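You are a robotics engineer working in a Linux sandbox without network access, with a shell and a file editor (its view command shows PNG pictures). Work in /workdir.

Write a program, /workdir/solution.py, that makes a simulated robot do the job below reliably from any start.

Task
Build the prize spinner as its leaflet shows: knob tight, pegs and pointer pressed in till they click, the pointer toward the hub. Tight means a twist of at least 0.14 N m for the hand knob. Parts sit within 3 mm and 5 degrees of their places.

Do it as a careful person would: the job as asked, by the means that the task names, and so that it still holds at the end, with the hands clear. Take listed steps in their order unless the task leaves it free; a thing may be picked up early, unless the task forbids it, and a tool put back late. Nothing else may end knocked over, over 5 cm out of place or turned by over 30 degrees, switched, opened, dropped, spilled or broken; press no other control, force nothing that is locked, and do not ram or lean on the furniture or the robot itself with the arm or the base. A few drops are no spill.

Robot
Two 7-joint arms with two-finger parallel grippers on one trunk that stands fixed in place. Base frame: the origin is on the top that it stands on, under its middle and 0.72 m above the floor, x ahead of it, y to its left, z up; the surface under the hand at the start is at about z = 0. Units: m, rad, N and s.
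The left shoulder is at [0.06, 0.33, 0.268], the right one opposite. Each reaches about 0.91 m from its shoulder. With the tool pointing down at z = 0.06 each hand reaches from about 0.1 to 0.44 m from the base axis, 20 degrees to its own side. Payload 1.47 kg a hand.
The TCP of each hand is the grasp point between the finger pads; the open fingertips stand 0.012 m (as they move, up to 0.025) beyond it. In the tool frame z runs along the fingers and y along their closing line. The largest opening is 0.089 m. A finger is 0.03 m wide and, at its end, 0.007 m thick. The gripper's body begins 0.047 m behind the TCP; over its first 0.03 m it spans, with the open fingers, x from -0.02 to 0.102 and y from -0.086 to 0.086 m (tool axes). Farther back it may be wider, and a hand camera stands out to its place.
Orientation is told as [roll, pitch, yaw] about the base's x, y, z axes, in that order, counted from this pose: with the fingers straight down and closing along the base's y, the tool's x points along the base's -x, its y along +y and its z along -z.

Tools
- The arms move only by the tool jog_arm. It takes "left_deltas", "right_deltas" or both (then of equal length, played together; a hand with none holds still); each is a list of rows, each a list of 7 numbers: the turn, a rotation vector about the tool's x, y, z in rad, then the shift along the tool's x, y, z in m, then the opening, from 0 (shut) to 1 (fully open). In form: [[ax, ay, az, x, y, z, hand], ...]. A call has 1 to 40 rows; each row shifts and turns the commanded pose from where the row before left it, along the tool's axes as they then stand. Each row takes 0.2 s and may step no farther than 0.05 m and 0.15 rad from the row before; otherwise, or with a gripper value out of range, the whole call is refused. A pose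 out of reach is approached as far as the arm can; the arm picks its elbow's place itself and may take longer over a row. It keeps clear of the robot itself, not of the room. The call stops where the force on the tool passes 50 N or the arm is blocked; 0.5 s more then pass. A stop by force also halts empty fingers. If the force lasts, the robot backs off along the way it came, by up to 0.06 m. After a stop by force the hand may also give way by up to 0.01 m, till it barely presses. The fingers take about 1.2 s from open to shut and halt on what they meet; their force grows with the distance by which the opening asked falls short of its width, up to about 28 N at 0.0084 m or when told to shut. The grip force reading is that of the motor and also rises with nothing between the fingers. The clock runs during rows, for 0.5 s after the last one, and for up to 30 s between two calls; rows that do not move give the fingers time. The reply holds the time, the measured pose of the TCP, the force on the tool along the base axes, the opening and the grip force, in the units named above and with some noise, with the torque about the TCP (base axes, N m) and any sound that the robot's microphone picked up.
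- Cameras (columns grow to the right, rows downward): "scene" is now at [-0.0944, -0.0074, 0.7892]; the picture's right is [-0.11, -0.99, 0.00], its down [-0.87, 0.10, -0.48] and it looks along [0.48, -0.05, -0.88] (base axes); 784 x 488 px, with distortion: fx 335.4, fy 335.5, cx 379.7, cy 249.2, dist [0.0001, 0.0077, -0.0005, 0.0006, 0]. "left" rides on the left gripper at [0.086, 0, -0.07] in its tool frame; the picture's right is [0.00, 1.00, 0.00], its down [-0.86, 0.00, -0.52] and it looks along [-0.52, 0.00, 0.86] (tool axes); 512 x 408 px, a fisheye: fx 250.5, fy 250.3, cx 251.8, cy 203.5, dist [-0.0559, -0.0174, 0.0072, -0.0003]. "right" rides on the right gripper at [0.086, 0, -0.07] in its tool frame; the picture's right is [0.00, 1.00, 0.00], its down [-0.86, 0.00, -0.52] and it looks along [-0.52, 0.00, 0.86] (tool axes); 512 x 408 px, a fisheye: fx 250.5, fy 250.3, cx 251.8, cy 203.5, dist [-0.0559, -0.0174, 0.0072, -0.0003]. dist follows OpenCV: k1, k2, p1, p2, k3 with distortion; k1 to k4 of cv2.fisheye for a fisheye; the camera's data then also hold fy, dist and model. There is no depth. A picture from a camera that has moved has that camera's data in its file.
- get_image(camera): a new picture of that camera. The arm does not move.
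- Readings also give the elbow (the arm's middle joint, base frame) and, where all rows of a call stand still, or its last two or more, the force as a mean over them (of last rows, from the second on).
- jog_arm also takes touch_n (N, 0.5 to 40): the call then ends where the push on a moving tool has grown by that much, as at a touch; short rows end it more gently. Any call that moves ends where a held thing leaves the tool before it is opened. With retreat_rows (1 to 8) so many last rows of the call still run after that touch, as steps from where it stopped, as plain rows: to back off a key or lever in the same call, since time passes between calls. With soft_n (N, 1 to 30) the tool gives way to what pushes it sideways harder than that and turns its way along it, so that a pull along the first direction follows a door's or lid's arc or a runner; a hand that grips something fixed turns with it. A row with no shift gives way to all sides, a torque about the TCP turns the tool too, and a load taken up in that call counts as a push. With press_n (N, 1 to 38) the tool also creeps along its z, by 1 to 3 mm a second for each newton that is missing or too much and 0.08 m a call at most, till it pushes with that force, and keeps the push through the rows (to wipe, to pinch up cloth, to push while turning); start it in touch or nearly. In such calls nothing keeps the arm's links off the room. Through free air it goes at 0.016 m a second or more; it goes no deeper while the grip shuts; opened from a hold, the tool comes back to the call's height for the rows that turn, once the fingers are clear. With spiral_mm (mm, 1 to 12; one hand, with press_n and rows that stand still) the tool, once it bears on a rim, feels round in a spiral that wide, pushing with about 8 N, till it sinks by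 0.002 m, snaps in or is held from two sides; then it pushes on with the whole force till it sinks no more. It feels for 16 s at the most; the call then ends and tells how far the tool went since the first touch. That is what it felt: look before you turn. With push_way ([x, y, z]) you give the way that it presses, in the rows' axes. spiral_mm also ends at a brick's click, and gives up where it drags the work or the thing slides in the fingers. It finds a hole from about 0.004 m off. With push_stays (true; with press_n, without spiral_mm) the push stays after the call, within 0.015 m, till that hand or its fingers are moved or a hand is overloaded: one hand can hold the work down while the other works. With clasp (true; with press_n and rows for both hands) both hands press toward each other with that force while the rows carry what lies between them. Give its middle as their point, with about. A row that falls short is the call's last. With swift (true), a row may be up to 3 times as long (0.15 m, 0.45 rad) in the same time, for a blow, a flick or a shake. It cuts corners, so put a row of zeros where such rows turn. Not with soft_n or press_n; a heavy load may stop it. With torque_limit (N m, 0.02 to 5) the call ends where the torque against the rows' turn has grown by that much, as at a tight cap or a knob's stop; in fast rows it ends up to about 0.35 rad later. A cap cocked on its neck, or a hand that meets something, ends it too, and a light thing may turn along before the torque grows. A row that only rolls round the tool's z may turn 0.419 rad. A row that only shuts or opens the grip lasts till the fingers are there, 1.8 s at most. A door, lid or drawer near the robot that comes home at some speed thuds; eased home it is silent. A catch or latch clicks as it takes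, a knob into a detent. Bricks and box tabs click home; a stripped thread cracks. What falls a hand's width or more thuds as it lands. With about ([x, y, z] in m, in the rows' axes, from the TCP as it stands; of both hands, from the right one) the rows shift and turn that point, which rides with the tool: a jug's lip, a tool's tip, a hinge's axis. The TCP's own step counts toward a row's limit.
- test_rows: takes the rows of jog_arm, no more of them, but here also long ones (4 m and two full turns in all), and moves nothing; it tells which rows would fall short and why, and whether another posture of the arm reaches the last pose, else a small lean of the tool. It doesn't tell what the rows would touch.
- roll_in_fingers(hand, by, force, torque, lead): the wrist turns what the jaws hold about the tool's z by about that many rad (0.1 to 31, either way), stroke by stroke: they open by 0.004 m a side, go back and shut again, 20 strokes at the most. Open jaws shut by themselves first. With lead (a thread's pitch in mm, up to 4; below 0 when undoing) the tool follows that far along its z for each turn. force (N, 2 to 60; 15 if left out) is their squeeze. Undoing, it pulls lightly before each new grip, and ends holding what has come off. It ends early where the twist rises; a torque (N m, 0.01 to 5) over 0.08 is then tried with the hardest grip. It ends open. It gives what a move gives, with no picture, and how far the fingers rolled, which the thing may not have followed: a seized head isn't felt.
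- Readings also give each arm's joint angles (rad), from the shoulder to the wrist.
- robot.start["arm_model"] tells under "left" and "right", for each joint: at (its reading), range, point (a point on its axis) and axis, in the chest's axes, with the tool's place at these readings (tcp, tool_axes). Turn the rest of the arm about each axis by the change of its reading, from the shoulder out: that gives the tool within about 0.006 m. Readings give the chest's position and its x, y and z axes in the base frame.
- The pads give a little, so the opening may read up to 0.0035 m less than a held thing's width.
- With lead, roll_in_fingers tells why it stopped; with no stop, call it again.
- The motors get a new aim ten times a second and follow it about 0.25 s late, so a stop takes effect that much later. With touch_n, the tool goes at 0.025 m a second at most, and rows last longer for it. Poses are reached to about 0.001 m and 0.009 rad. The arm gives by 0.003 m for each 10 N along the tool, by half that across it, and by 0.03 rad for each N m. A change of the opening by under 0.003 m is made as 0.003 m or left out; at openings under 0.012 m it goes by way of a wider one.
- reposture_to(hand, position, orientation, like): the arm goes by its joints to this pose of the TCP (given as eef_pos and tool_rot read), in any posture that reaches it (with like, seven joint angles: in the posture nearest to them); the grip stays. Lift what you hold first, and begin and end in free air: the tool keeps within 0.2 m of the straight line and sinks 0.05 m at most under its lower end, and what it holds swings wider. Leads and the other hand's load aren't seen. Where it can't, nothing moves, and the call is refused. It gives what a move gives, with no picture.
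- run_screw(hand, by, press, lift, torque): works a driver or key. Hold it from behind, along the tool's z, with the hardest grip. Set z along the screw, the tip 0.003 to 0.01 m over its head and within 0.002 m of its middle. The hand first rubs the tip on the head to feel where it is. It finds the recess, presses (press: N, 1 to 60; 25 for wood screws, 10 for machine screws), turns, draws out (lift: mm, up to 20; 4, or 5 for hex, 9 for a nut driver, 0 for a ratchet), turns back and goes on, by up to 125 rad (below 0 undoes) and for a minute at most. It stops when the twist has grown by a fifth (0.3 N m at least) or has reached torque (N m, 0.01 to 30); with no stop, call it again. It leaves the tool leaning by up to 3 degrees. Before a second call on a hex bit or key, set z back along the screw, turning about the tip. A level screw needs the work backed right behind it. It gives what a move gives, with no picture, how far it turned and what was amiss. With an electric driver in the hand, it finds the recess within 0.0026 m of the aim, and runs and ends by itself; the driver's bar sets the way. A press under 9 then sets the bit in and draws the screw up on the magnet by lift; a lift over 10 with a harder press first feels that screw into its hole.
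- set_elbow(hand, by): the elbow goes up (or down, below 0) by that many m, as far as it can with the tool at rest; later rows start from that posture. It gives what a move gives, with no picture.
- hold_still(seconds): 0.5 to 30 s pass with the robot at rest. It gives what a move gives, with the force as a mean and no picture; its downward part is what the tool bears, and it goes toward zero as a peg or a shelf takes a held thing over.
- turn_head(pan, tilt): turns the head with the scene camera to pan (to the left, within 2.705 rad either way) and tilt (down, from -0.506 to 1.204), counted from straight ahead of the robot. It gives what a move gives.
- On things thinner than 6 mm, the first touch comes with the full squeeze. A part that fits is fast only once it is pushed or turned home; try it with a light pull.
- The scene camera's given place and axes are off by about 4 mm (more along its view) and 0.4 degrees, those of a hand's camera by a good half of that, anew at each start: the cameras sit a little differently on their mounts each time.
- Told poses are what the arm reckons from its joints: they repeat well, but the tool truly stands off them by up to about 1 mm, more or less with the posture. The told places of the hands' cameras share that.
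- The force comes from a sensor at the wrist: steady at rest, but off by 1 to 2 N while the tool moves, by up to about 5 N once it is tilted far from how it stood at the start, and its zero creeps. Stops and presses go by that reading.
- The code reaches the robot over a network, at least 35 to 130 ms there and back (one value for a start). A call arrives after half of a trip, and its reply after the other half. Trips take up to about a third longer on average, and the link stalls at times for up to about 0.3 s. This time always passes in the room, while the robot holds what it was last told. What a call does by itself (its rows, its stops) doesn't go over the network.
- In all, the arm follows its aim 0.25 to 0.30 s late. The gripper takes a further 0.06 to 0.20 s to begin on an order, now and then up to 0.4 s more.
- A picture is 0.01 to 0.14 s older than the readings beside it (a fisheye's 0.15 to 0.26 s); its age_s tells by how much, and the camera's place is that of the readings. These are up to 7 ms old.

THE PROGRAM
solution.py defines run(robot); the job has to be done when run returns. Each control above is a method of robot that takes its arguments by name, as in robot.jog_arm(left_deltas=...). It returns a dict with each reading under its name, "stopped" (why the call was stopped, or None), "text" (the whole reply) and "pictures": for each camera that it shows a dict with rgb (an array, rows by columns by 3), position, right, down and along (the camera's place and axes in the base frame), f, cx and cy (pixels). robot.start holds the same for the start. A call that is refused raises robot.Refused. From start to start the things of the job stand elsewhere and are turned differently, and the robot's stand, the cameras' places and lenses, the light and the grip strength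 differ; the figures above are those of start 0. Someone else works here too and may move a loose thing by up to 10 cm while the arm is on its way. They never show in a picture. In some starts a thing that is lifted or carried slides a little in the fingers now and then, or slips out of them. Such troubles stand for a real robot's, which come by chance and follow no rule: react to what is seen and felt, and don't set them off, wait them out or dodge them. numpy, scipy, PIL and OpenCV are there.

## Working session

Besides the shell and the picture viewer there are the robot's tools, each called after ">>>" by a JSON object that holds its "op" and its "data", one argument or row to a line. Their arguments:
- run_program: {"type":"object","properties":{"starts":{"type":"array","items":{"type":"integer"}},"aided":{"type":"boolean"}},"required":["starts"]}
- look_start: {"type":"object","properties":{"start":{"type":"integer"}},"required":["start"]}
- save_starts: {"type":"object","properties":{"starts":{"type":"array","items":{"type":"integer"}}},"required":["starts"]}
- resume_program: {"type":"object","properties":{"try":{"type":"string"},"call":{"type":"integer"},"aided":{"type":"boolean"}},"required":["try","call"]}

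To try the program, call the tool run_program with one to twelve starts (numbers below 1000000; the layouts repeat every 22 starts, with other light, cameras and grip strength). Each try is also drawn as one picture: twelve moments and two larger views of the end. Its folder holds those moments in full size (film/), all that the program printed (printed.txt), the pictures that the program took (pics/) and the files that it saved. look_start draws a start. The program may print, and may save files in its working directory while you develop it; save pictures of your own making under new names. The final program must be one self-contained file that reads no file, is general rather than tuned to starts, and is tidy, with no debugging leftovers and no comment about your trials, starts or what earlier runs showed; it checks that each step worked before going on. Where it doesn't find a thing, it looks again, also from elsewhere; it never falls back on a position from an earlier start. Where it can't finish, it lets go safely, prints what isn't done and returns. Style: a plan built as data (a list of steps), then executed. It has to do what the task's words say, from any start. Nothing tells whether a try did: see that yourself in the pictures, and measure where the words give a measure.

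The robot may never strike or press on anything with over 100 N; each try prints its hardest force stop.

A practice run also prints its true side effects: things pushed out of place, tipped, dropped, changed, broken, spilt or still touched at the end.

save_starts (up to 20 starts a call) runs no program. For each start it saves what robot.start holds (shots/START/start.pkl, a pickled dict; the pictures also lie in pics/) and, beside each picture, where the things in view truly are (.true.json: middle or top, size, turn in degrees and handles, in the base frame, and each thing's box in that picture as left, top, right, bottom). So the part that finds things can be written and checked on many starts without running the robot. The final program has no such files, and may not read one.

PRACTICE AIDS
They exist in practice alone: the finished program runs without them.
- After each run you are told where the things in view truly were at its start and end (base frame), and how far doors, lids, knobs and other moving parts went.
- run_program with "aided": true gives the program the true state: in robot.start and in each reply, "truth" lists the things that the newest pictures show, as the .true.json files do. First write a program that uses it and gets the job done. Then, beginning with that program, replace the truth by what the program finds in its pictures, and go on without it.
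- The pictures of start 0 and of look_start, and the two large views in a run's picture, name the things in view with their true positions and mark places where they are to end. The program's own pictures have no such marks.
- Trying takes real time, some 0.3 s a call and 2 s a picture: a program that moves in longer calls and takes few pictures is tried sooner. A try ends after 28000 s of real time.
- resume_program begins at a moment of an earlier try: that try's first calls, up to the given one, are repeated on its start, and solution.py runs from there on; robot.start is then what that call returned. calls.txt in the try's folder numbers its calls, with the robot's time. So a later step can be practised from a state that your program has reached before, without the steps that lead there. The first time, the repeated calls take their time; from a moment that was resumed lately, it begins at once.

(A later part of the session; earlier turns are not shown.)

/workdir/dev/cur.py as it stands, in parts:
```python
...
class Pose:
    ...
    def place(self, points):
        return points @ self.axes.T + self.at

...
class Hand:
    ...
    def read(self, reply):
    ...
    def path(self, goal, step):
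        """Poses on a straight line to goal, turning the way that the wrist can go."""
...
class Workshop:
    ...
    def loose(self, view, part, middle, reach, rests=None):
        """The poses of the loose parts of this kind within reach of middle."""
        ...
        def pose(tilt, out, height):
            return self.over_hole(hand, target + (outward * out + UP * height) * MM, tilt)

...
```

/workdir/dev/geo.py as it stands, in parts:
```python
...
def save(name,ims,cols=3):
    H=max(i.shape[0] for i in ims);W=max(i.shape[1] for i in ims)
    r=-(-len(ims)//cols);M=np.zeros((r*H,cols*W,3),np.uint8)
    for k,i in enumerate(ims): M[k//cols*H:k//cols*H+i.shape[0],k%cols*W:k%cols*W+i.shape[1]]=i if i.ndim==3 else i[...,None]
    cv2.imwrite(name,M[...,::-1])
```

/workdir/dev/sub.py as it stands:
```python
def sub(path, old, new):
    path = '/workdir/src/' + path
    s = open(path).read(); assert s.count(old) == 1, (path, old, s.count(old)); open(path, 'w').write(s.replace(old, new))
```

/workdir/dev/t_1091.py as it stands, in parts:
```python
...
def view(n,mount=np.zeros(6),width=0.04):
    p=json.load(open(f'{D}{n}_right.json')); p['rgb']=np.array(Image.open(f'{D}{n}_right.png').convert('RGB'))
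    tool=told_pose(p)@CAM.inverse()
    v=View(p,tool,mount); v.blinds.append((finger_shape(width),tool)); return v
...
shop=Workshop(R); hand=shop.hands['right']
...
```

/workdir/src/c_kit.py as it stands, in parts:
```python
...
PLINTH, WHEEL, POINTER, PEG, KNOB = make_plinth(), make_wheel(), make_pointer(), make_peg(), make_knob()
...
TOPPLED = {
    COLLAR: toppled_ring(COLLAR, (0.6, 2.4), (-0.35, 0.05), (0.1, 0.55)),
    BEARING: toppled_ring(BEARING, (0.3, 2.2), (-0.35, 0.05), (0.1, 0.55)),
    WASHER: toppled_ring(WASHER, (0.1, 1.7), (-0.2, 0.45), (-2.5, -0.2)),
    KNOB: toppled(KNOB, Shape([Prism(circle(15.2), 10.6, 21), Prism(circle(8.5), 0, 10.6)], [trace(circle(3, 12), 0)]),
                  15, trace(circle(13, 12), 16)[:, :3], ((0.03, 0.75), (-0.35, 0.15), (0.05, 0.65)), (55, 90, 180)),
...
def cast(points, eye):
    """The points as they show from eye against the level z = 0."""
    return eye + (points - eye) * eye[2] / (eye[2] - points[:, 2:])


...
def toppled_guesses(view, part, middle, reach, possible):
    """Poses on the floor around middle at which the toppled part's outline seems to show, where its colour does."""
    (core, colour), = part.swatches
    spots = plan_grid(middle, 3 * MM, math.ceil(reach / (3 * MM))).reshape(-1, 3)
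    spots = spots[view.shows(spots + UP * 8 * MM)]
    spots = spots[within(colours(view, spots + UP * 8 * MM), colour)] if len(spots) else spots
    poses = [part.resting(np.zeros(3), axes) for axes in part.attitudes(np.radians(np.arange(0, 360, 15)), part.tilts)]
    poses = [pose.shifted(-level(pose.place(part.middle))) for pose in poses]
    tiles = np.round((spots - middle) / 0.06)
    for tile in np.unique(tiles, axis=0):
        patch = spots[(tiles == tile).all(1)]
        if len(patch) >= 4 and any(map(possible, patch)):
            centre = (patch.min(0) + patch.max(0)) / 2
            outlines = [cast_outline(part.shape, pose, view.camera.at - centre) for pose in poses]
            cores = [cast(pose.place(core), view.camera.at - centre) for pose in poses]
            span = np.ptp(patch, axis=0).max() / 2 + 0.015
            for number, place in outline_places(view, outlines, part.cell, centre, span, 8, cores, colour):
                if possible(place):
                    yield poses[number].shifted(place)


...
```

```bash
cd /workdir && python3 - <<'E'
exec(open('/workdir/dev/sub.py').read())
sub('c_kit.py','''            cores = [cast(pose.place(core), view.camera.at - centre) for pose in poses]
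''','''            # Only the pointer's colour is unlike that of the floors.
            cores = [cast(pose.place(core), view.camera.at - centre) for pose in poses if part is TOPPLED[POINTER]]
''')
E
sh dev/build.sh; cp solution.py dev/cur.py
cat > dev/t_q.py <<'E'
import sys; sys.path.insert(0,'/workdir/dev')
from t_1091 import *
v=view(837,mount,.048)
print(len(shop.loose(v,TOPPLED[POINTER],np.array([.401,-.131,0]),.025)), len(shop.loose(v,TOPPLED[PEG],np.array([.401,-.131,0]),.025)))
E
python3 dev/t_q.py | tail -3
sh dev/build.sh final; python3 dev/lint.py; grep -c dbg solution.py; awk 'length>120' solution.py | wc -l; cp solution.py final_v16.py; diff final_v15.py final_v16.py
```

```text
2099 solution.py
   plinth yaw -3.28
    found toppled pointer [(406.0, -163.3, 43.0, 0.85, 84)]
1 0
1992 solution.py
once: ['__matmul__', 'run']
undefined set()
outline_places {'score'}
['print(f"{name}: {trouble}")', 'print("Not done: " + "; ".join(left.name for left in PLAN[number:]))', 'print("The spinner is built.")']
0
0
443c443
<                 for tilt in tilts for way in (ways if 0 < tilt < 3 else ways[:1]) for roll in self.turns[::4]]
---
>                 for tilt in tilts for way in (ways if 0 < tilt < 3 else ways[:1]) for roll in self.turns[::3]]
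538c538
<                      ((0.15, 1.2), (0.45, 2.2), (-0.1, 0.7)), (68, 88)),
---
>                      ((0.15, 1.2), (0.45, 2.2), (-0.1, 0.7)), (68, 85)),
554,556c554,557
<     """Brightness, log red/green and log blue/green at the points, relative to the board."""
<     rgb = (view.sample(view.project(points)[None])[0].clip(0) + 2) / view.board_colour
<     return np.c_[rgb.mean(1), np.log(rgb[:, [0, 2]] / rgb[:, [1]])]
---
>     """Brightness, log red/green and log blue/green at a row or grid of points, relative to the board."""
>     rgb = view.sample(np.array(view.project(points), ndmin=3)).reshape(points.shape)
>     rgb = (rgb.clip(0) + 2) / view.board_colour
>     return np.concatenate([rgb.mean(-1, keepdims=True), np.log(rgb[..., [0, 2]] / rgb[..., [1]])], axis=-1)
560c561
<     return ((seen >= limits[:, 0]) & (seen <= limits[:, 1])).all(1)
---
>     return ((seen >= limits[:, 0]) & (seen <= limits[:, 1])).all(-1)
583c584
< def outline_places(view, outlines, cell, middle, reach, count):
---
> def outline_places(view, outlines, cell, middle, reach, count, cores=(), colour=None):
585a587
>     With cores, the points within each outline, those places count more at which they show the colour.
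601a604,608
>     if cores:
>         coloured, size = within(colours(view, grid), colour), len(scores[0])
>         for score, core in zip(scores, cores):
>             corners = np.round(core[:, :2] / cell).astype(int) + margin
>             score *= np.sqrt(np.mean([coloured[y:y + size, x:x + size] for x, y in corners], axis=0))
615a623,627
> def cast(points, eye):
>     """The points as they show from eye against the level z = 0."""
>     return eye + (points - eye) * eye[2] / (eye[2] - points[:, 2:])
> 
> 
617d628
<     """The shape's edges as they show from eye against the level z = 0."""
619,620c630
<     here, onward = (eye + (points - eye) * eye[2] / (eye[2] - points[:, 2:])
<                     for points in (edges[:, :3], edges[:, :3] + 0.1 * MM * edges[:, 3:]))
---
>     here, onward = cast(edges[:, :3], eye), cast(edges[:, :3] + 0.1 * MM * edges[:, 3:], eye)
625a636
>     (core, colour), = part.swatches
628c639
<     spots = spots[within(colours(view, spots + UP * 8 * MM), part.swatches[0][1])] if len(spots) else spots
---
>     spots = spots[within(colours(view, spots + UP * 8 * MM), colour)] if len(spots) else spots
636a648,649
>             # Only the pointer's colour is unlike that of the floors.
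>             cores = [cast(pose.place(core), view.camera.at - centre) for pose in poses if part is TOPPLED[POINTER]]
638c651
<             for number, place in outline_places(view, outlines, part.cell, centre, span, 8):
---
>             for number, place in outline_places(view, outlines, part.cell, centre, span, 8, cores, colour):
1042a1056
> POST_WIDTH = 0.022      # of the pointer's post, from corner to corner
1315c1329,1332
<         if part is TOPPLED[PEG] and not plumb:
---
>         if part is TOPPLED[POINTER]:
>             choices += [(pose.place(UP * along * MM), way + half, 0, POST_WIDTH + 0.012)
>                         for along in (34, 24, 15, 6) for half in (math.pi, 0)]
>         elif part is TOPPLED[PEG] and not plumb:
```

>>> {"op": "run_program", "data": {
  "starts": [1097,1098,1099,1100,1101,1102,1103,1104,1105,1106]
}}

```text
start 1097: the program ran to its end; ended at 1041 s after 612 calls; force stops 0; side effects: none; picture: runs/095_start1097/film.png
truly, at the start (base frame, m): spinner plinth middle [0.308, -0.078, 0.055], turned -91.0 degrees; axle collar middle [0.242, 0.328, 0.019], turned -91.0 degrees; thrust bearing middle [0.241, 0.253, 0.017], turned -91.0 degrees; thick washer middle [0.366, -0.398, 0.022], turned -91.0 degrees; painted wheel middle [0.414, 0.272, 0.026], turned -91.0 degrees; wheel peg middle [0.225, -0.221, 0.029], turned -1.0 degrees; wheel peg middle [0.224, -0.279, 0.029], turned -1.0 degrees; wheel peg middle [0.222, -0.337, 0.029], turned -1.0 degrees; wheel peg middle [0.221, -0.395, 0.029], turned -1.0 degrees; wheel peg middle [0.285, -0.223, 0.029], turned -1.0 degrees; wheel peg middle [0.284, -0.281, 0.029], turned -1.0 degrees; wheel peg middle [0.282, -0.339, 0.029], turned -1.0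 degrees; wheel peg middle [0.281, -0.397, 0.029], turned -1.0 degrees; hand knob middle [0.368, -0.32, 0.023], turned -1.0 degrees; wheel pointer middle [0.368, -0.24, 0.046], turned -91.0 degrees; spinner board middle [0.349, -0.029, 0.013], turned -91.0 degrees
truly, at the end (base frame, m): spinner plinth middle [0.309, -0.079, 0.055], turned -91.0 degrees; thick washer middle [0.284, -0.078, 0.088], turned -147.0 degrees; painted wheel middle [0.284, -0.078, 0.072], turned -92.0 degrees; wheel peg middle [0.255, -0.003, 0.075], turned -142.0 degrees; wheel peg middle [0.251, -0.151, 0.075], turned 18.0 degrees; wheel peg middle [0.211, -0.045, 0.075], turned -65.0 degrees; wheel peg middle [0.357, -0.111, 0.075], turned 142.0 degrees; wheel peg middle [0.359, -0.049, 0.075], turned 139.0 degrees; wheel peg middle [0.209, -0.106, 0.075], turned -25.0 degrees; wheel peg middle [0.312, -0.153, 0.075], turned 70.0 degrees; wheel peg middle [0.317, -0.005, 0.075], turned -131.0 degrees; hand knob middle [0.284, -0.078, 0.102], turned 97.0 degrees; wheel pointer middle [0.39, -0.08, 0.056], turned -96.0 degrees; spinner board middle [0.349, -0.029, 0.013], turned -91.0 degrees; leaflet middle [0.632, 0.22, 0.133], turned -90.0 degrees; leaflet middle [0.632, -0.22, 0.133], turned -90.0 degrees
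The spinner is built.

start 1098: the program ran to its end; ended at 1178 s after 724 calls; force stops 0; side effects: none; picture: runs/095_start1098/film.png
truly, at the start (base frame, m): spinner plinth middle [0.311, -0.09, 0.055], turned -90.0 degrees; axle collar middle [0.236, 0.316, 0.019], turned -90.0 degrees; thrust bearing middle [0.236, 0.241, 0.017], turned -90.0 degrees; thick washer middle [0.376, -0.408, 0.022], turned -90.0 degrees; painted wheel middle [0.409, 0.263, 0.026], turned -90.0 degrees; wheel peg middle [0.231, -0.234, 0.029], turned 0.0 degrees; wheel peg middle [0.231, -0.292, 0.029], turned 0.0 degrees; wheel peg middle [0.231, -0.35, 0.029], turned 0.0 degrees; wheel peg middle [0.231, -0.408, 0.029], turned 0.0 degrees; wheel peg middle [0.291, -0.235, 0.029], turned 0.0 degrees; wheel peg middle [0.291, -0.293, 0.029], turned 0.0 degrees; wheel peg middle [0.291, -0.351, 0.029], turned 0.0 degrees; wheel peg middle [0.291, -0.409, 0.029], turned 0.0 degrees; hand knob middle [0.376, -0.33, 0.023], turned 0.0 degrees; wheel pointer middle [0.375, -0.25, 0.046], turned -90.0 degrees; spinner board middle [0.351, -0.04, 0.013], turned -90.0 degrees
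truly, at the end (base frame, m): spinner plinth middle [0.312, -0.09, 0.055], turned -90.0 degrees; thick washer middle [0.287, -0.09, 0.088], turned -149.0 degrees; painted wheel middle [0.287, -0.089, 0.072], turned -91.0 degrees; wheel peg middle [0.258, -0.015, 0.075], turned 127.0 degrees; wheel peg middle [0.213, -0.119, 0.075], turned -24.0 degrees; wheel peg middle [0.362, -0.06, 0.075], turned -158.0 degrees; wheel peg middle [0.361, -0.121, 0.075], turned 143.0 degrees; wheel peg middle [0.319, -0.016, 0.075], turned -168.0 degrees; wheel peg middle [0.317, -0.164, 0.075], turned 67.0 degrees; wheel peg middle [0.256, -0.163, 0.075], turned 44.0 degrees; wheel peg middle [0.214, -0.058, 0.075], turned -35.0 degrees; hand knob middle [0.287, -0.09, 0.102], turned 96.0 degrees; wheel pointer middle [0.394, -0.09, 0.056], turned -88.0 degrees; spinner board middle [0.351, -0.04, 0.013], turned -90.0 degrees; leaflet middle [0.632, -0.27, 0.133], turned -90.0 degrees; leaflet middle [0.632, 0.17, 0.133], turned -90.0 degrees
press in peg 4: the peg slipped out of the fingers
The spinner is built.

start 1099: the program ran to its end; ended at 1961 s after 973 calls; force stops 0; side effects: none; picture: runs/095_start1099/film.png
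truly, at the start (base frame, m): spinner plinth middle [0.294, -0.077, 0.055], turned -91.0 degrees; axle collar middle [0.227, 0.33, 0.019], turned -91.0 degrees; thrust bearing middle [0.226, 0.255, 0.017], turned -91.0 degrees; thick washer middle [0.353, -0.396, 0.022], turned -91.0 degrees; painted wheel middle [0.399, 0.274, 0.026], turned -91.0 degrees; wheel peg middle [0.212, -0.22, 0.029], turned -1.0 degrees; wheel peg middle [0.21, -0.278, 0.029], turned -1.0 degrees; wheel peg middle [0.209, -0.336, 0.029], turned -1.0 degrees; wheel peg middle [0.208, -0.394, 0.029], turned -1.0 degrees; wheel peg middle [0.272, -0.221, 0.029], turned -1.0 degrees; wheel peg middle [0.27, -0.279, 0.029], turned -1.0 degrees; wheel peg middle [0.269, -0.337, 0.029], turned -1.0 degrees; wheel peg middle [0.268, -0.395, 0.029], turned -1.0 degrees; hand knob middle [0.355, -0.318, 0.023], turned -1.0 degrees; wheel pointer middle [0.355, -0.238, 0.046], turned -91.0 degrees; spinner board middle [0.335, -0.027, 0.013], turned -91.0 degrees
truly, at the end (base frame, m): spinner plinth middle [0.294, -0.078, 0.055], turned -91.0 degrees; thick washer middle [0.269, -0.077, 0.088], turned 171.0 degrees; painted wheel middle [0.269, -0.077, 0.072], turned -137.0 degrees; wheel peg middle [0.345, -0.048, 0.075], turned -25.0 degrees; wheel peg middle [0.195, -0.105, 0.075], turned -26.0 degrees; wheel peg middle [0.204, -0.35, 0.028], turned -18.0 degrees; wheel peg middle [0.343, -0.11, 0.075], turned 141.0 degrees; wheel peg middle [0.241, -0.002, 0.075], turned -141.0 degrees; wheel peg middle [0.236, -0.15, 0.075], turned 111.0 degrees; wheel peg middle [0.196, -0.044, 0.075], turned 171.0 degrees; wheel peg middle [0.302, -0.004, 0.075], turned -99.0 degrees; hand knob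 middle [0.269, -0.077, 0.102], turned 97.0 degrees; wheel pointer middle [0.355, -0.238, 0.046], turned -91.0 degrees; spinner board middle [0.335, -0.028, 0.013], turned -91.0 degrees; leaflet middle [0.631, -0.281, 0.133], turned -92.0 degrees; leaflet middle [0.632, 0.17, 0.133], turned -90.0 degrees
press in peg 1: the peg slipped out of the fingers
press in peg 3: the peg slipped out of the fingers
press in peg 5: the peg slipped out of the fingers
press in peg 8: no peg could be found and picked up
press in peg 8: the right hand cannot reach [ 0.203 -0.353  0.081]
press in peg 8: the right hand cannot reach [ 0.191 -0.351  0.08 ]
press in peg 8: the right hand cannot reach [ 0.206 -0.344  0.08 ]
press in peg 8: the right hand cannot reach [ 0.2   -0.36   0.082]
press in peg 8: the right hand cannot reach [ 0.208 -0.357  0.081]
press in peg 8: the right hand cannot reach [ 0.203 -0.352  0.081]
press in peg 8: the right hand cannot reach [ 0.192 -0.352  0.079]
Not done: press in peg 8; turn the wheel on after peg 8; have the spinner in its place; check the pegs; press in the pointer; leave the spinner in its place; look the spinner over; clear the hand away

start 1100: the program ran to its end; ended at 1135 s after 749 calls; force stops 0; side effects: none; picture: runs/095_start1100/film.png
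truly, at the start (base frame, m): spinner plinth middle [0.304, -0.084, 0.055], turned -91.0 degrees; axle collar middle [0.233, 0.322, 0.019], turned -91.0 degrees; thrust bearing middle [0.232, 0.247, 0.017], turned -91.0 degrees; thick washer middle [0.366, -0.402, 0.022], turned -91.0 degrees; painted wheel middle [0.405, 0.268, 0.026], turned -91.0 degrees; wheel peg middle [0.222, -0.228, 0.029], turned -1.0 degrees; wheel peg middle [0.222, -0.286, 0.029], turned -1.0 degrees; wheel peg middle [0.221, -0.344, 0.029], turned -1.0 degrees; wheel peg middle [0.221, -0.402, 0.029], turned -1.0 degrees; wheel peg middle [0.282, -0.228, 0.029], turned -1.0 degrees; wheel peg middle [0.282, -0.286, 0.029], turned -1.0 degrees; wheel peg middle [0.281, -0.344, 0.029], turned -1.0 degrees; wheel peg middle [0.281, -0.402, 0.029], turned -1.0 degrees; hand knob middle [0.367, -0.324, 0.023], turned -1.0 degrees; wheel pointer middle [0.366, -0.244, 0.046], turned -91.0 degrees; spinner board middle [0.344, -0.034, 0.013], turned -91.0 degrees
truly, at the end (base frame, m): spinner plinth middle [0.304, -0.084, 0.055], turned -90.0 degrees; thick washer middle [0.28, -0.084, 0.088], turned -147.0 degrees; painted wheel middle [0.28, -0.084, 0.072], turned -92.0 degrees; wheel peg middle [0.354, -0.056, 0.075], turned 100.0 degrees; wheel peg middle [0.205, -0.113, 0.075], turned -26.0 degrees; wheel peg middle [0.206, -0.051, 0.075], turned -72.0 degrees; wheel peg middle [0.353, -0.117, 0.075], turned 142.0 degrees; wheel peg middle [0.251, -0.009, 0.075], turned -148.0 degrees; wheel peg middle [0.247, -0.157, 0.075], turned 22.0 degrees; wheel peg middle [0.308, -0.159, 0.075], turned 76.0 degrees; wheel peg middle [0.312, -0.011, 0.075], turned -131.0 degrees; hand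 knob middle [0.279, -0.084, 0.102], turned 97.0 degrees; wheel pointer middle [0.386, -0.085, 0.056], turned -93.0 degrees; spinner board middle [0.344, -0.034, 0.013], turned -91.0 degrees; leaflet middle [0.626, -0.291, 0.133], turned -92.0 degrees; leaflet middle [0.632, 0.17, 0.133], turned -90.0 degrees
The spinner is built.

start 1101: the program ran to its end; ended at 981 s after 579 calls; force stops 0; side effects: none; picture: runs/095_start1101/film.png
truly, at the start (base frame, m): spinner plinth middle [0.296, -0.073, 0.055], turned -91.0 degrees; axle collar middle [0.229, 0.334, 0.019], turned -91.0 degrees; thrust bearing middle [0.227, 0.259, 0.017], turned -91.0 degrees; thick washer middle [0.354, -0.392, 0.022], turned -91.0 degrees; painted wheel middle [0.401, 0.278, 0.026], turned -91.0 degrees; wheel peg middle [0.213, -0.216, 0.029], turned -1.0 degrees; wheel peg middle [0.211, -0.274, 0.029], turned -1.0 degrees; wheel peg middle [0.21, -0.332, 0.029], turned -1.0 degrees; wheel peg middle [0.209, -0.39, 0.029], turned -1.0 degrees; wheel peg middle [0.273, -0.217, 0.029], turned -1.0 degrees; wheel peg middle [0.271, -0.275, 0.029], turned -1.0 degrees; wheel peg middle [0.27, -0.333, 0.029], turned -1.0 degrees; wheel peg middle [0.269, -0.391, 0.029], turned -1.0 degrees; hand knob middle [0.356, -0.314, 0.023], turned -1.0 degrees; wheel pointer middle [0.356, -0.234, 0.046], turned -91.0 degrees; spinner board middle [0.337, -0.024, 0.013], turned -91.0 degrees
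truly, at the end (base frame, m): spinner plinth middle [0.296, -0.073, 0.055], turned -91.0 degrees; thick washer middle [0.271, -0.073, 0.088], turned -142.0 degrees; painted wheel middle [0.271, -0.072, 0.072], turned -91.0 degrees; wheel peg middle [0.304, 0.001, 0.075], turned 171.0 degrees; wheel peg middle [0.197, -0.101, 0.075], turned -30.0 degrees; wheel peg middle [0.198, -0.04, 0.075], turned -69.0 degrees; wheel peg middle [0.345, -0.105, 0.075], turned 141.0 degrees; wheel peg middle [0.346, -0.044, 0.075], turned 130.0 degrees; wheel peg middle [0.239, -0.146, 0.075], turned 20.0 degrees; wheel peg middle [0.3, -0.147, 0.075], turned 68.0 degrees; wheel peg middle [0.243, 0.002, 0.075], turned -86.0 degrees; hand knob middle [0.271, -0.073, 0.102], turned 98.0 degrees; wheel pointer middle [0.378, -0.075, 0.056], turned -89.0 degrees; spinner board middle [0.337, -0.024, 0.013], turned -91.0 degrees; leaflet middle [0.626, -0.294, 0.133], turned -90.0 degrees; leaflet middle [0.632, 0.17, 0.133], turned -90.0 degrees
The spinner is built.

start 1102: the program ran to its end; ended at 1338 s after 837 calls; force stops 0; side effects: none; picture: runs/095_start1102/film.png
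truly, at the start (base frame, m): spinner plinth middle [0.323, -0.092, 0.055], turned -90.0 degrees; axle collar middle [0.249, 0.313, 0.019], turned -90.0 degrees; thrust bearing middle [0.249, 0.238, 0.017], turned -90.0 degrees; thick washer middle [0.388, -0.41, 0.022], turned -90.0 degrees; painted wheel middle [0.422, 0.261, 0.026], turned -90.0 degrees; wheel peg middle [0.243, -0.237, 0.029], turned 0.0 degrees; wheel peg middle [0.243, -0.295, 0.029], turned 0.0 degrees; wheel peg middle [0.243, -0.353, 0.029], turned 0.0 degrees; wheel peg middle [0.243, -0.411, 0.029], turned 0.0 degrees; wheel peg middle [0.303, -0.237, 0.029], turned 0.0 degrees; wheel peg middle [0.303, -0.295, 0.029], turned 0.0 degrees; wheel peg middle [0.303, -0.353, 0.029], turned 0.0 degrees; wheel peg middle [0.303, -0.411, 0.029], turned 0.0 degrees; hand knob middle [0.388, -0.332, 0.023], turned 0.0 degrees; wheel pointer middle [0.387, -0.252, 0.046], turned -90.0 degrees; spinner board middle [0.364, -0.042, 0.013], turned -90.0 degrees
truly, at the end (base frame, m): spinner plinth middle [0.327, -0.093, 0.055], turned -91.0 degrees; thick washer middle [0.303, -0.093, 0.088], turned -165.0 degrees; painted wheel middle [0.303, -0.093, 0.072], turned -92.0 degrees; wheel peg middle [0.229, -0.06, 0.075], turned -98.0 degrees; wheel peg middle [0.331, -0.168, 0.075], turned 66.0 degrees; wheel peg middle [0.335, -0.02, 0.075], turned -134.0 degrees; wheel peg middle [0.376, -0.126, 0.075], turned 141.0 degrees; wheel peg middle [0.377, -0.064, 0.075], turned 152.0 degrees; wheel peg middle [0.27, -0.166, 0.075], turned 21.0 degrees; wheel peg middle [0.228, -0.121, 0.075], turned 10.0 degrees; wheel peg middle [0.274, -0.018, 0.075], turned 64.0 degrees; hand knob middle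 [0.302, -0.093, 0.102], turned 94.0 degrees; wheel pointer middle [0.409, -0.096, 0.056], turned -90.0 degrees; spinner board middle [0.364, -0.042, 0.013], turned -90.0 degrees; leaflet middle [0.632, -0.27, 0.133], turned -90.0 degrees; leaflet middle [0.632, 0.17, 0.133], turned -90.0 degrees
put the bearing on the axle: the bearing slipped out of the fingers
press in peg 5: the peg slipped out of the fingers
The spinner is built.

start 1103: the program ran to its end; ended at 1133 s after 680 calls; force stops 0; side effects: none; picture: runs/095_start1103/film.png
truly, at the start (base frame, m): spinner plinth middle [0.299, -0.072, 0.055], turned -91.0 degrees; axle collar middle [0.229, 0.334, 0.019], turned -91.0 degrees; thrust bearing middle [0.228, 0.259, 0.017], turned -91.0 degrees; thick washer middle [0.359, -0.391, 0.022], turned -91.0 degrees; painted wheel middle [0.402, 0.28, 0.026], turned -91.0 degrees; wheel peg middle [0.217, -0.216, 0.029], turned -1.0 degrees; wheel peg middle [0.216, -0.274, 0.029], turned -1.0 degrees; wheel peg middle [0.215, -0.332, 0.029], turned -1.0 degrees; wheel peg middle [0.214, -0.39, 0.029], turned -1.0 degrees; wheel peg middle [0.277, -0.217, 0.029], turned -1.0 degrees; wheel peg middle [0.276, -0.275, 0.029], turned -1.0 degrees; wheel peg middle [0.275, -0.333, 0.029], turned -1.0 degrees; wheel peg middle [0.274, -0.391, 0.029], turned -1.0 degrees; hand knob middle [0.36, -0.313, 0.023], turned -1.0 degrees; wheel pointer middle [0.36, -0.233, 0.046], turned -91.0 degrees; spinner board middle [0.339, -0.023, 0.013], turned -91.0 degrees
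truly, at the end (base frame, m): spinner plinth middle [0.298, -0.073, 0.055], turned -92.0 degrees; thick washer middle [0.273, -0.072, 0.088], turned -140.0 degrees; painted wheel middle [0.273, -0.072, 0.072], turned -91.0 degrees; wheel peg middle [0.244, 0.003, 0.075], turned -144.0 degrees; wheel peg middle [0.241, -0.145, 0.075], turned 17.0 degrees; wheel peg middle [0.2, -0.04, 0.075], turned -67.0 degrees; wheel peg middle [0.347, -0.104, 0.075], turned 142.0 degrees; wheel peg middle [0.348, -0.043, 0.075], turned 126.0 degrees; wheel peg middle [0.306, 0.001, 0.075], turned -161.0 degrees; wheel peg middle [0.303, -0.147, 0.075], turned 71.0 degrees; wheel peg middle [0.199, -0.101, 0.075], turned 4.0 degrees; hand knob middle [0.273, -0.072, 0.102], turned 95.0 degrees; wheel pointer middle [0.38, -0.075, 0.056], turned -90.0 degrees; spinner board middle [0.339, -0.023, 0.013], turned -91.0 degrees; leaflet middle [0.632, 0.22, 0.133], turned -90.0 degrees; leaflet middle [0.632, -0.22, 0.133], turned -90.0 degrees
The spinner is built.

start 1104: the program ran to its end; ended at 1164 s after 718 calls; force stops 0; side effects: none; picture: runs/095_start1104/film.png
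truly, at the start (base frame, m): spinner plinth middle [0.322, -0.085, 0.055], turned -90.0 degrees; axle collar middle [0.246, 0.32, 0.019], turned -90.0 degrees; thrust bearing middle [0.246, 0.245, 0.017], turned -90.0 degrees; thick washer middle [0.388, -0.403, 0.022], turned -90.0 degrees; painted wheel middle [0.419, 0.268, 0.026], turned -90.0 degrees; wheel peg middle [0.242, -0.23, 0.029], turned 0.0 degrees; wheel peg middle [0.243, -0.288, 0.029], turned 0.0 degrees; wheel peg middle [0.243, -0.346, 0.029], turned 0.0 degrees; wheel peg middle [0.243, -0.404, 0.029], turned 0.0 degrees; wheel peg middle [0.302, -0.23, 0.029], turned 0.0 degrees; wheel peg middle [0.303, -0.288, 0.029], turned 0.0 degrees; wheel peg middle [0.303, -0.346, 0.029], turned 0.0 degrees; wheel peg middle [0.303, -0.404, 0.029], turned 0.0 degrees; hand knob middle [0.388, -0.325, 0.023], turned 0.0 degrees; wheel pointer middle [0.386, -0.245, 0.046], turned -90.0 degrees; spinner board middle [0.362, -0.035, 0.013], turned -90.0 degrees
truly, at the end (base frame, m): spinner plinth middle [0.322, -0.086, 0.055], turned -90.0 degrees; thick washer middle [0.297, -0.086, 0.088], turned -145.0 degrees; painted wheel middle [0.297, -0.086, 0.072], turned -90.0 degrees; wheel peg middle [0.266, -0.012, 0.075], turned -142.0 degrees; wheel peg middle [0.223, -0.117, 0.075], turned -24.0 degrees; wheel peg middle [0.223, -0.056, 0.075], turned -51.0 degrees; wheel peg middle [0.371, -0.116, 0.075], turned 142.0 degrees; wheel peg middle [0.371, -0.054, 0.075], turned 156.0 degrees; wheel peg middle [0.267, -0.16, 0.075], turned 23.0 degrees; wheel peg middle [0.328, -0.159, 0.075], turned 71.0 degrees; wheel peg middle [0.327, -0.011, 0.075], turned -126.0 degrees; hand knob middle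 [0.297, -0.086, 0.102], turned 95.0 degrees; wheel pointer middle [0.403, -0.086, 0.056], turned -87.0 degrees; spinner board middle [0.362, -0.035, 0.013], turned -90.0 degrees; leaflet middle [0.632, -0.27, 0.133], turned -90.0 degrees; leaflet middle [0.632, 0.17, 0.133], turned -90.0 degrees
The spinner is built.

start 1105: the program ran to its end; ended at 1164 s after 709 calls; force stops 0; side effects: none; picture: runs/095_start1105/film.png
truly, at the start (base frame, m): spinner plinth middle [0.302, -0.073, 0.055], turned -88.0 degrees; axle collar middle [0.21, 0.328, 0.019], turned -88.0 degrees; thrust bearing middle [0.213, 0.253, 0.017], turned -88.0 degrees; thick washer middle [0.38, -0.388, 0.022], turned -88.0 degrees; painted wheel middle [0.385, 0.283, 0.026], turned -88.0 degrees; wheel peg middle [0.228, -0.222, 0.029], turned 2.0 degrees; wheel peg middle [0.231, -0.28, 0.029], turned 2.0 degrees; wheel peg middle [0.233, -0.338, 0.029], turned 2.0 degrees; wheel peg middle [0.236, -0.396, 0.029], turned 2.0 degrees; wheel peg middle [0.288, -0.219, 0.029], turned 2.0 degrees; wheel peg middle [0.291, -0.277, 0.029], turned 2.0 degrees; wheel peg middle [0.293, -0.335, 0.029], turned 2.0 degrees; wheel peg middle [0.296, -0.393, 0.029], turned 2.0 degrees; hand knob middle [0.377, -0.31, 0.023], turned 2.0 degrees; wheel pointer middle [0.372, -0.231, 0.046], turned -88.0 degrees; spinner board middle [0.34, -0.022, 0.013], turned -88.0 degrees
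truly, at the end (base frame, m): spinner plinth middle [0.302, -0.074, 0.055], turned -88.0 degrees; thick washer middle [0.277, -0.075, 0.088], turned -141.0 degrees; painted wheel middle [0.277, -0.075, 0.072], turned -87.0 degrees; wheel peg middle [0.243, -0.002, 0.075], turned -138.0 degrees; wheel peg middle [0.311, -0.148, 0.075], turned 70.0 degrees; wheel peg middle [0.205, -0.109, 0.075], turned 15.0 degrees; wheel peg middle [0.353, -0.103, 0.076], turned 144.0 degrees; wheel peg middle [0.305, 0.001, 0.075], turned -160.0 degrees; wheel peg middle [0.25, -0.151, 0.075], turned 25.0 degrees; wheel peg middle [0.35, -0.041, 0.075], turned 174.0 degrees; wheel peg middle [0.202, -0.048, 0.075], turned -35.0 degrees; hand knob middle [0.277, -0.075, 0.102], turned 96.0 degrees; wheel pointer middle [0.383, -0.071, 0.056], turned -86.0 degrees; spinner board middle [0.34, -0.022, 0.013], turned -88.0 degrees; leaflet middle [0.632, 0.22, 0.133], turned -90.0 degrees; leaflet middle [0.632, -0.22, 0.133], turned -90.0 degrees
The spinner is built.

start 1106: the program ran to its end; ended at 1155 s after 720 calls; force stops 0; side effects: none; picture: runs/095_start1106/film.png
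truly, at the start (base frame, m): spinner plinth middle [0.318, -0.094, 0.055], turned -90.0 degrees; axle collar middle [0.24, 0.31, 0.019], turned -90.0 degrees; thrust bearing middle [0.241, 0.235, 0.017], turned -90.0 degrees; thick washer middle [0.384, -0.412, 0.022], turned -90.0 degrees; painted wheel middle [0.414, 0.259, 0.026], turned -90.0 degrees; wheel peg middle [0.238, -0.24, 0.029], turned 0.0 degrees; wheel peg middle [0.239, -0.298, 0.029], turned 0.0 degrees; wheel peg middle [0.239, -0.356, 0.029], turned 0.0 degrees; wheel peg middle [0.239, -0.414, 0.029], turned 0.0 degrees; wheel peg middle [0.298, -0.24, 0.029], turned 0.0 degrees; wheel peg middle [0.299, -0.298, 0.029], turned 0.0 degrees; wheel peg middle [0.299, -0.356, 0.029], turned 0.0 degrees; wheel peg middle [0.299, -0.414, 0.029], turned 0.0 degrees; hand knob middle [0.384, -0.334, 0.023], turned 0.0 degrees; wheel pointer middle [0.382, -0.254, 0.046], turned -90.0 degrees; spinner board middle [0.357, -0.044, 0.013], turned -90.0 degrees
truly, at the end (base frame, m): spinner plinth middle [0.318, -0.095, 0.055], turned -90.0 degrees; thick washer middle [0.293, -0.096, 0.088], turned -146.0 degrees; painted wheel middle [0.293, -0.095, 0.072], turned -90.0 degrees; wheel peg middle [0.324, -0.021, 0.075], turned -176.0 degrees; wheel peg middle [0.219, -0.065, 0.075], turned -68.0 degrees; wheel peg middle [0.219, -0.126, 0.075], turned 4.0 degrees; wheel peg middle [0.367, -0.126, 0.075], turned 143.0 degrees; wheel peg middle [0.367, -0.065, 0.075], turned 154.0 degrees; wheel peg middle [0.323, -0.169, 0.075], turned 68.0 degrees; wheel peg middle [0.262, -0.169, 0.075], turned 56.0 degrees; wheel peg middle [0.262, -0.021, 0.075], turned -83.0 degrees; hand knob middle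 [0.293, -0.096, 0.102], turned 96.0 degrees; wheel pointer middle [0.399, -0.095, 0.056], turned -87.0 degrees; spinner board middle [0.357, -0.045, 0.013], turned -90.0 degrees; leaflet middle [0.632, -0.27, 0.133], turned -90.0 degrees; leaflet middle [0.632, 0.17, 0.133], turned -90.0 degrees
press in peg 8: the peg slipped out of the fingers
The spinner is built.
```

```bash
cd /workdir && cmp solution.py final_v16.py && sed -n 1,62p src/a_geometry.py | grep -n -A8 "def downward" ; ls runs/095_start1097/pics | grep right.png | sed 's/_right.png//' | sort -n | tr '\n' ' '; echo; grep -n -B1 -A1 "cannot" runs/095_start1099/printed.txt | head -3; tail -60 runs/095_start1099/calls.txt | head -5; cat dev/kin.py | head -60; python3 - <<'E'
from PIL import Image, ImageDraw
import glob,os
def last(run,k):
    return sorted(glob.glob(f'runs/{run}/pics/*_right.png'),key=lambda f:int(os.path.basename(f).split('_')[0]))[-k:]
fs=last('095_start1097',5)+last('095_start1099',1)
W,H=512,408
im=Image.new('RGB',(W*3,H*2))
for i,f in enumerate(fs):
    p=Image.open(f).convert('RGB'); ImageDraw.Draw(p).text((5,5),f[14:18]+' '+os.path.basename(f)[:4],fill='yellow')
    im.paste(p,((i%3)*W,(i//3)*H))
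im.save('dev/v1097.png')
E
```

```text
000 129 132 134 136 139 141 147 153 157 171 174 176 182 187 192 222 224 226 232 237 241 263 265 271 276 280 290 299 307 317 340 342 347 352 357 365 387 389 394 399 403 425 427 433 438 442 463 465 470 475 479 487 508 510 516 521 525 546 549 551 553 558 563 567 589 591 593 595 600 607 611 616 618 663 
4-press in peg 8: no peg could be found and picked up
5:press in peg 8: the right hand cannot reach [ 0.203 -0.353  0.081]
6:press in peg 8: the right hand cannot reach [ 0.191 -0.351  0.08 ]
914 1817.7 s jog_arm
915 1818.3 s get_image
916 1821.3 s jog_arm
917 1821.9 s get_image
918 1830.8 s jog_arm
import numpy as np,pickle
from scipy.spatial.transform import Rotation as Rot
from scipy.optimize import least_squares
R0=np.diag([-1.,1.,-1.])
def down(yaw=0.,pitch=0.,roll=0.): return Rot.from_euler('xyz',[roll,pitch,yaw]).as_matrix()@R0
S=pickle.load(open('/workdir/shots/0/start.pkl','rb'))
def fk(h,q,S=S):
    m=S['arm_model'][h];R=np.eye(3);t=np.zeros(3);pts=[]
    for a,p,d in zip(m['axis'],m['point'],np.array(q)-m['at']):
        a=np.array(a)/np.linalg.norm(a);p=np.array(p);pts.append(R@p+t+[0,0,.268])
        Q=Rot.from_rotvec(a*d).as_matrix();t=t+R@(p-Q@p);R=R@Q
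    return R@np.array(m['tcp'])+t+[0,0,.268],R@np.array(m['tool_axes']).T,np.array(pts)
def ik(h,p,R,q0,fix=None):
    def f(q):
        a,B,_=fk(h,q);r=[*(a-p)*10,*Rot.from_matrix(B@R.T).as_rotvec()]
        r.append(q[fix[0]]-fix[1] if fix else 0)
        return r
    s=least_squares(f,q0);return s.x,s.cost
if __name__=='__main__':
    np.set_printoptions(precision=3,suppress=True,linewidth=200)
    print(fk('left',[0.559, -0.834, -0.887, 3.159, -0.899, 0.822, -2.564]))
    for h,p,q in [('left',[.21,.328,.025],[1.141, -0.935, -1.159, 3.135, -1.155, 0.937, -2.007]),('right',[.208,-.336,.04],[-1.141, -0.935, 1.159, 3.135, 1.155, 0.937, 2.007])]:
        print(h,p)
        sg=1 if h=='left' else -1
        for q3 in np.arange(1.0,2.4,.15):
            q,c=ik(h,np.array(p),down(0),q,(2,-sg*q3));pts=fk(h,q)[2];print(q,round(c,6),'elbow',pts[3],'wrist',pts[4])
```

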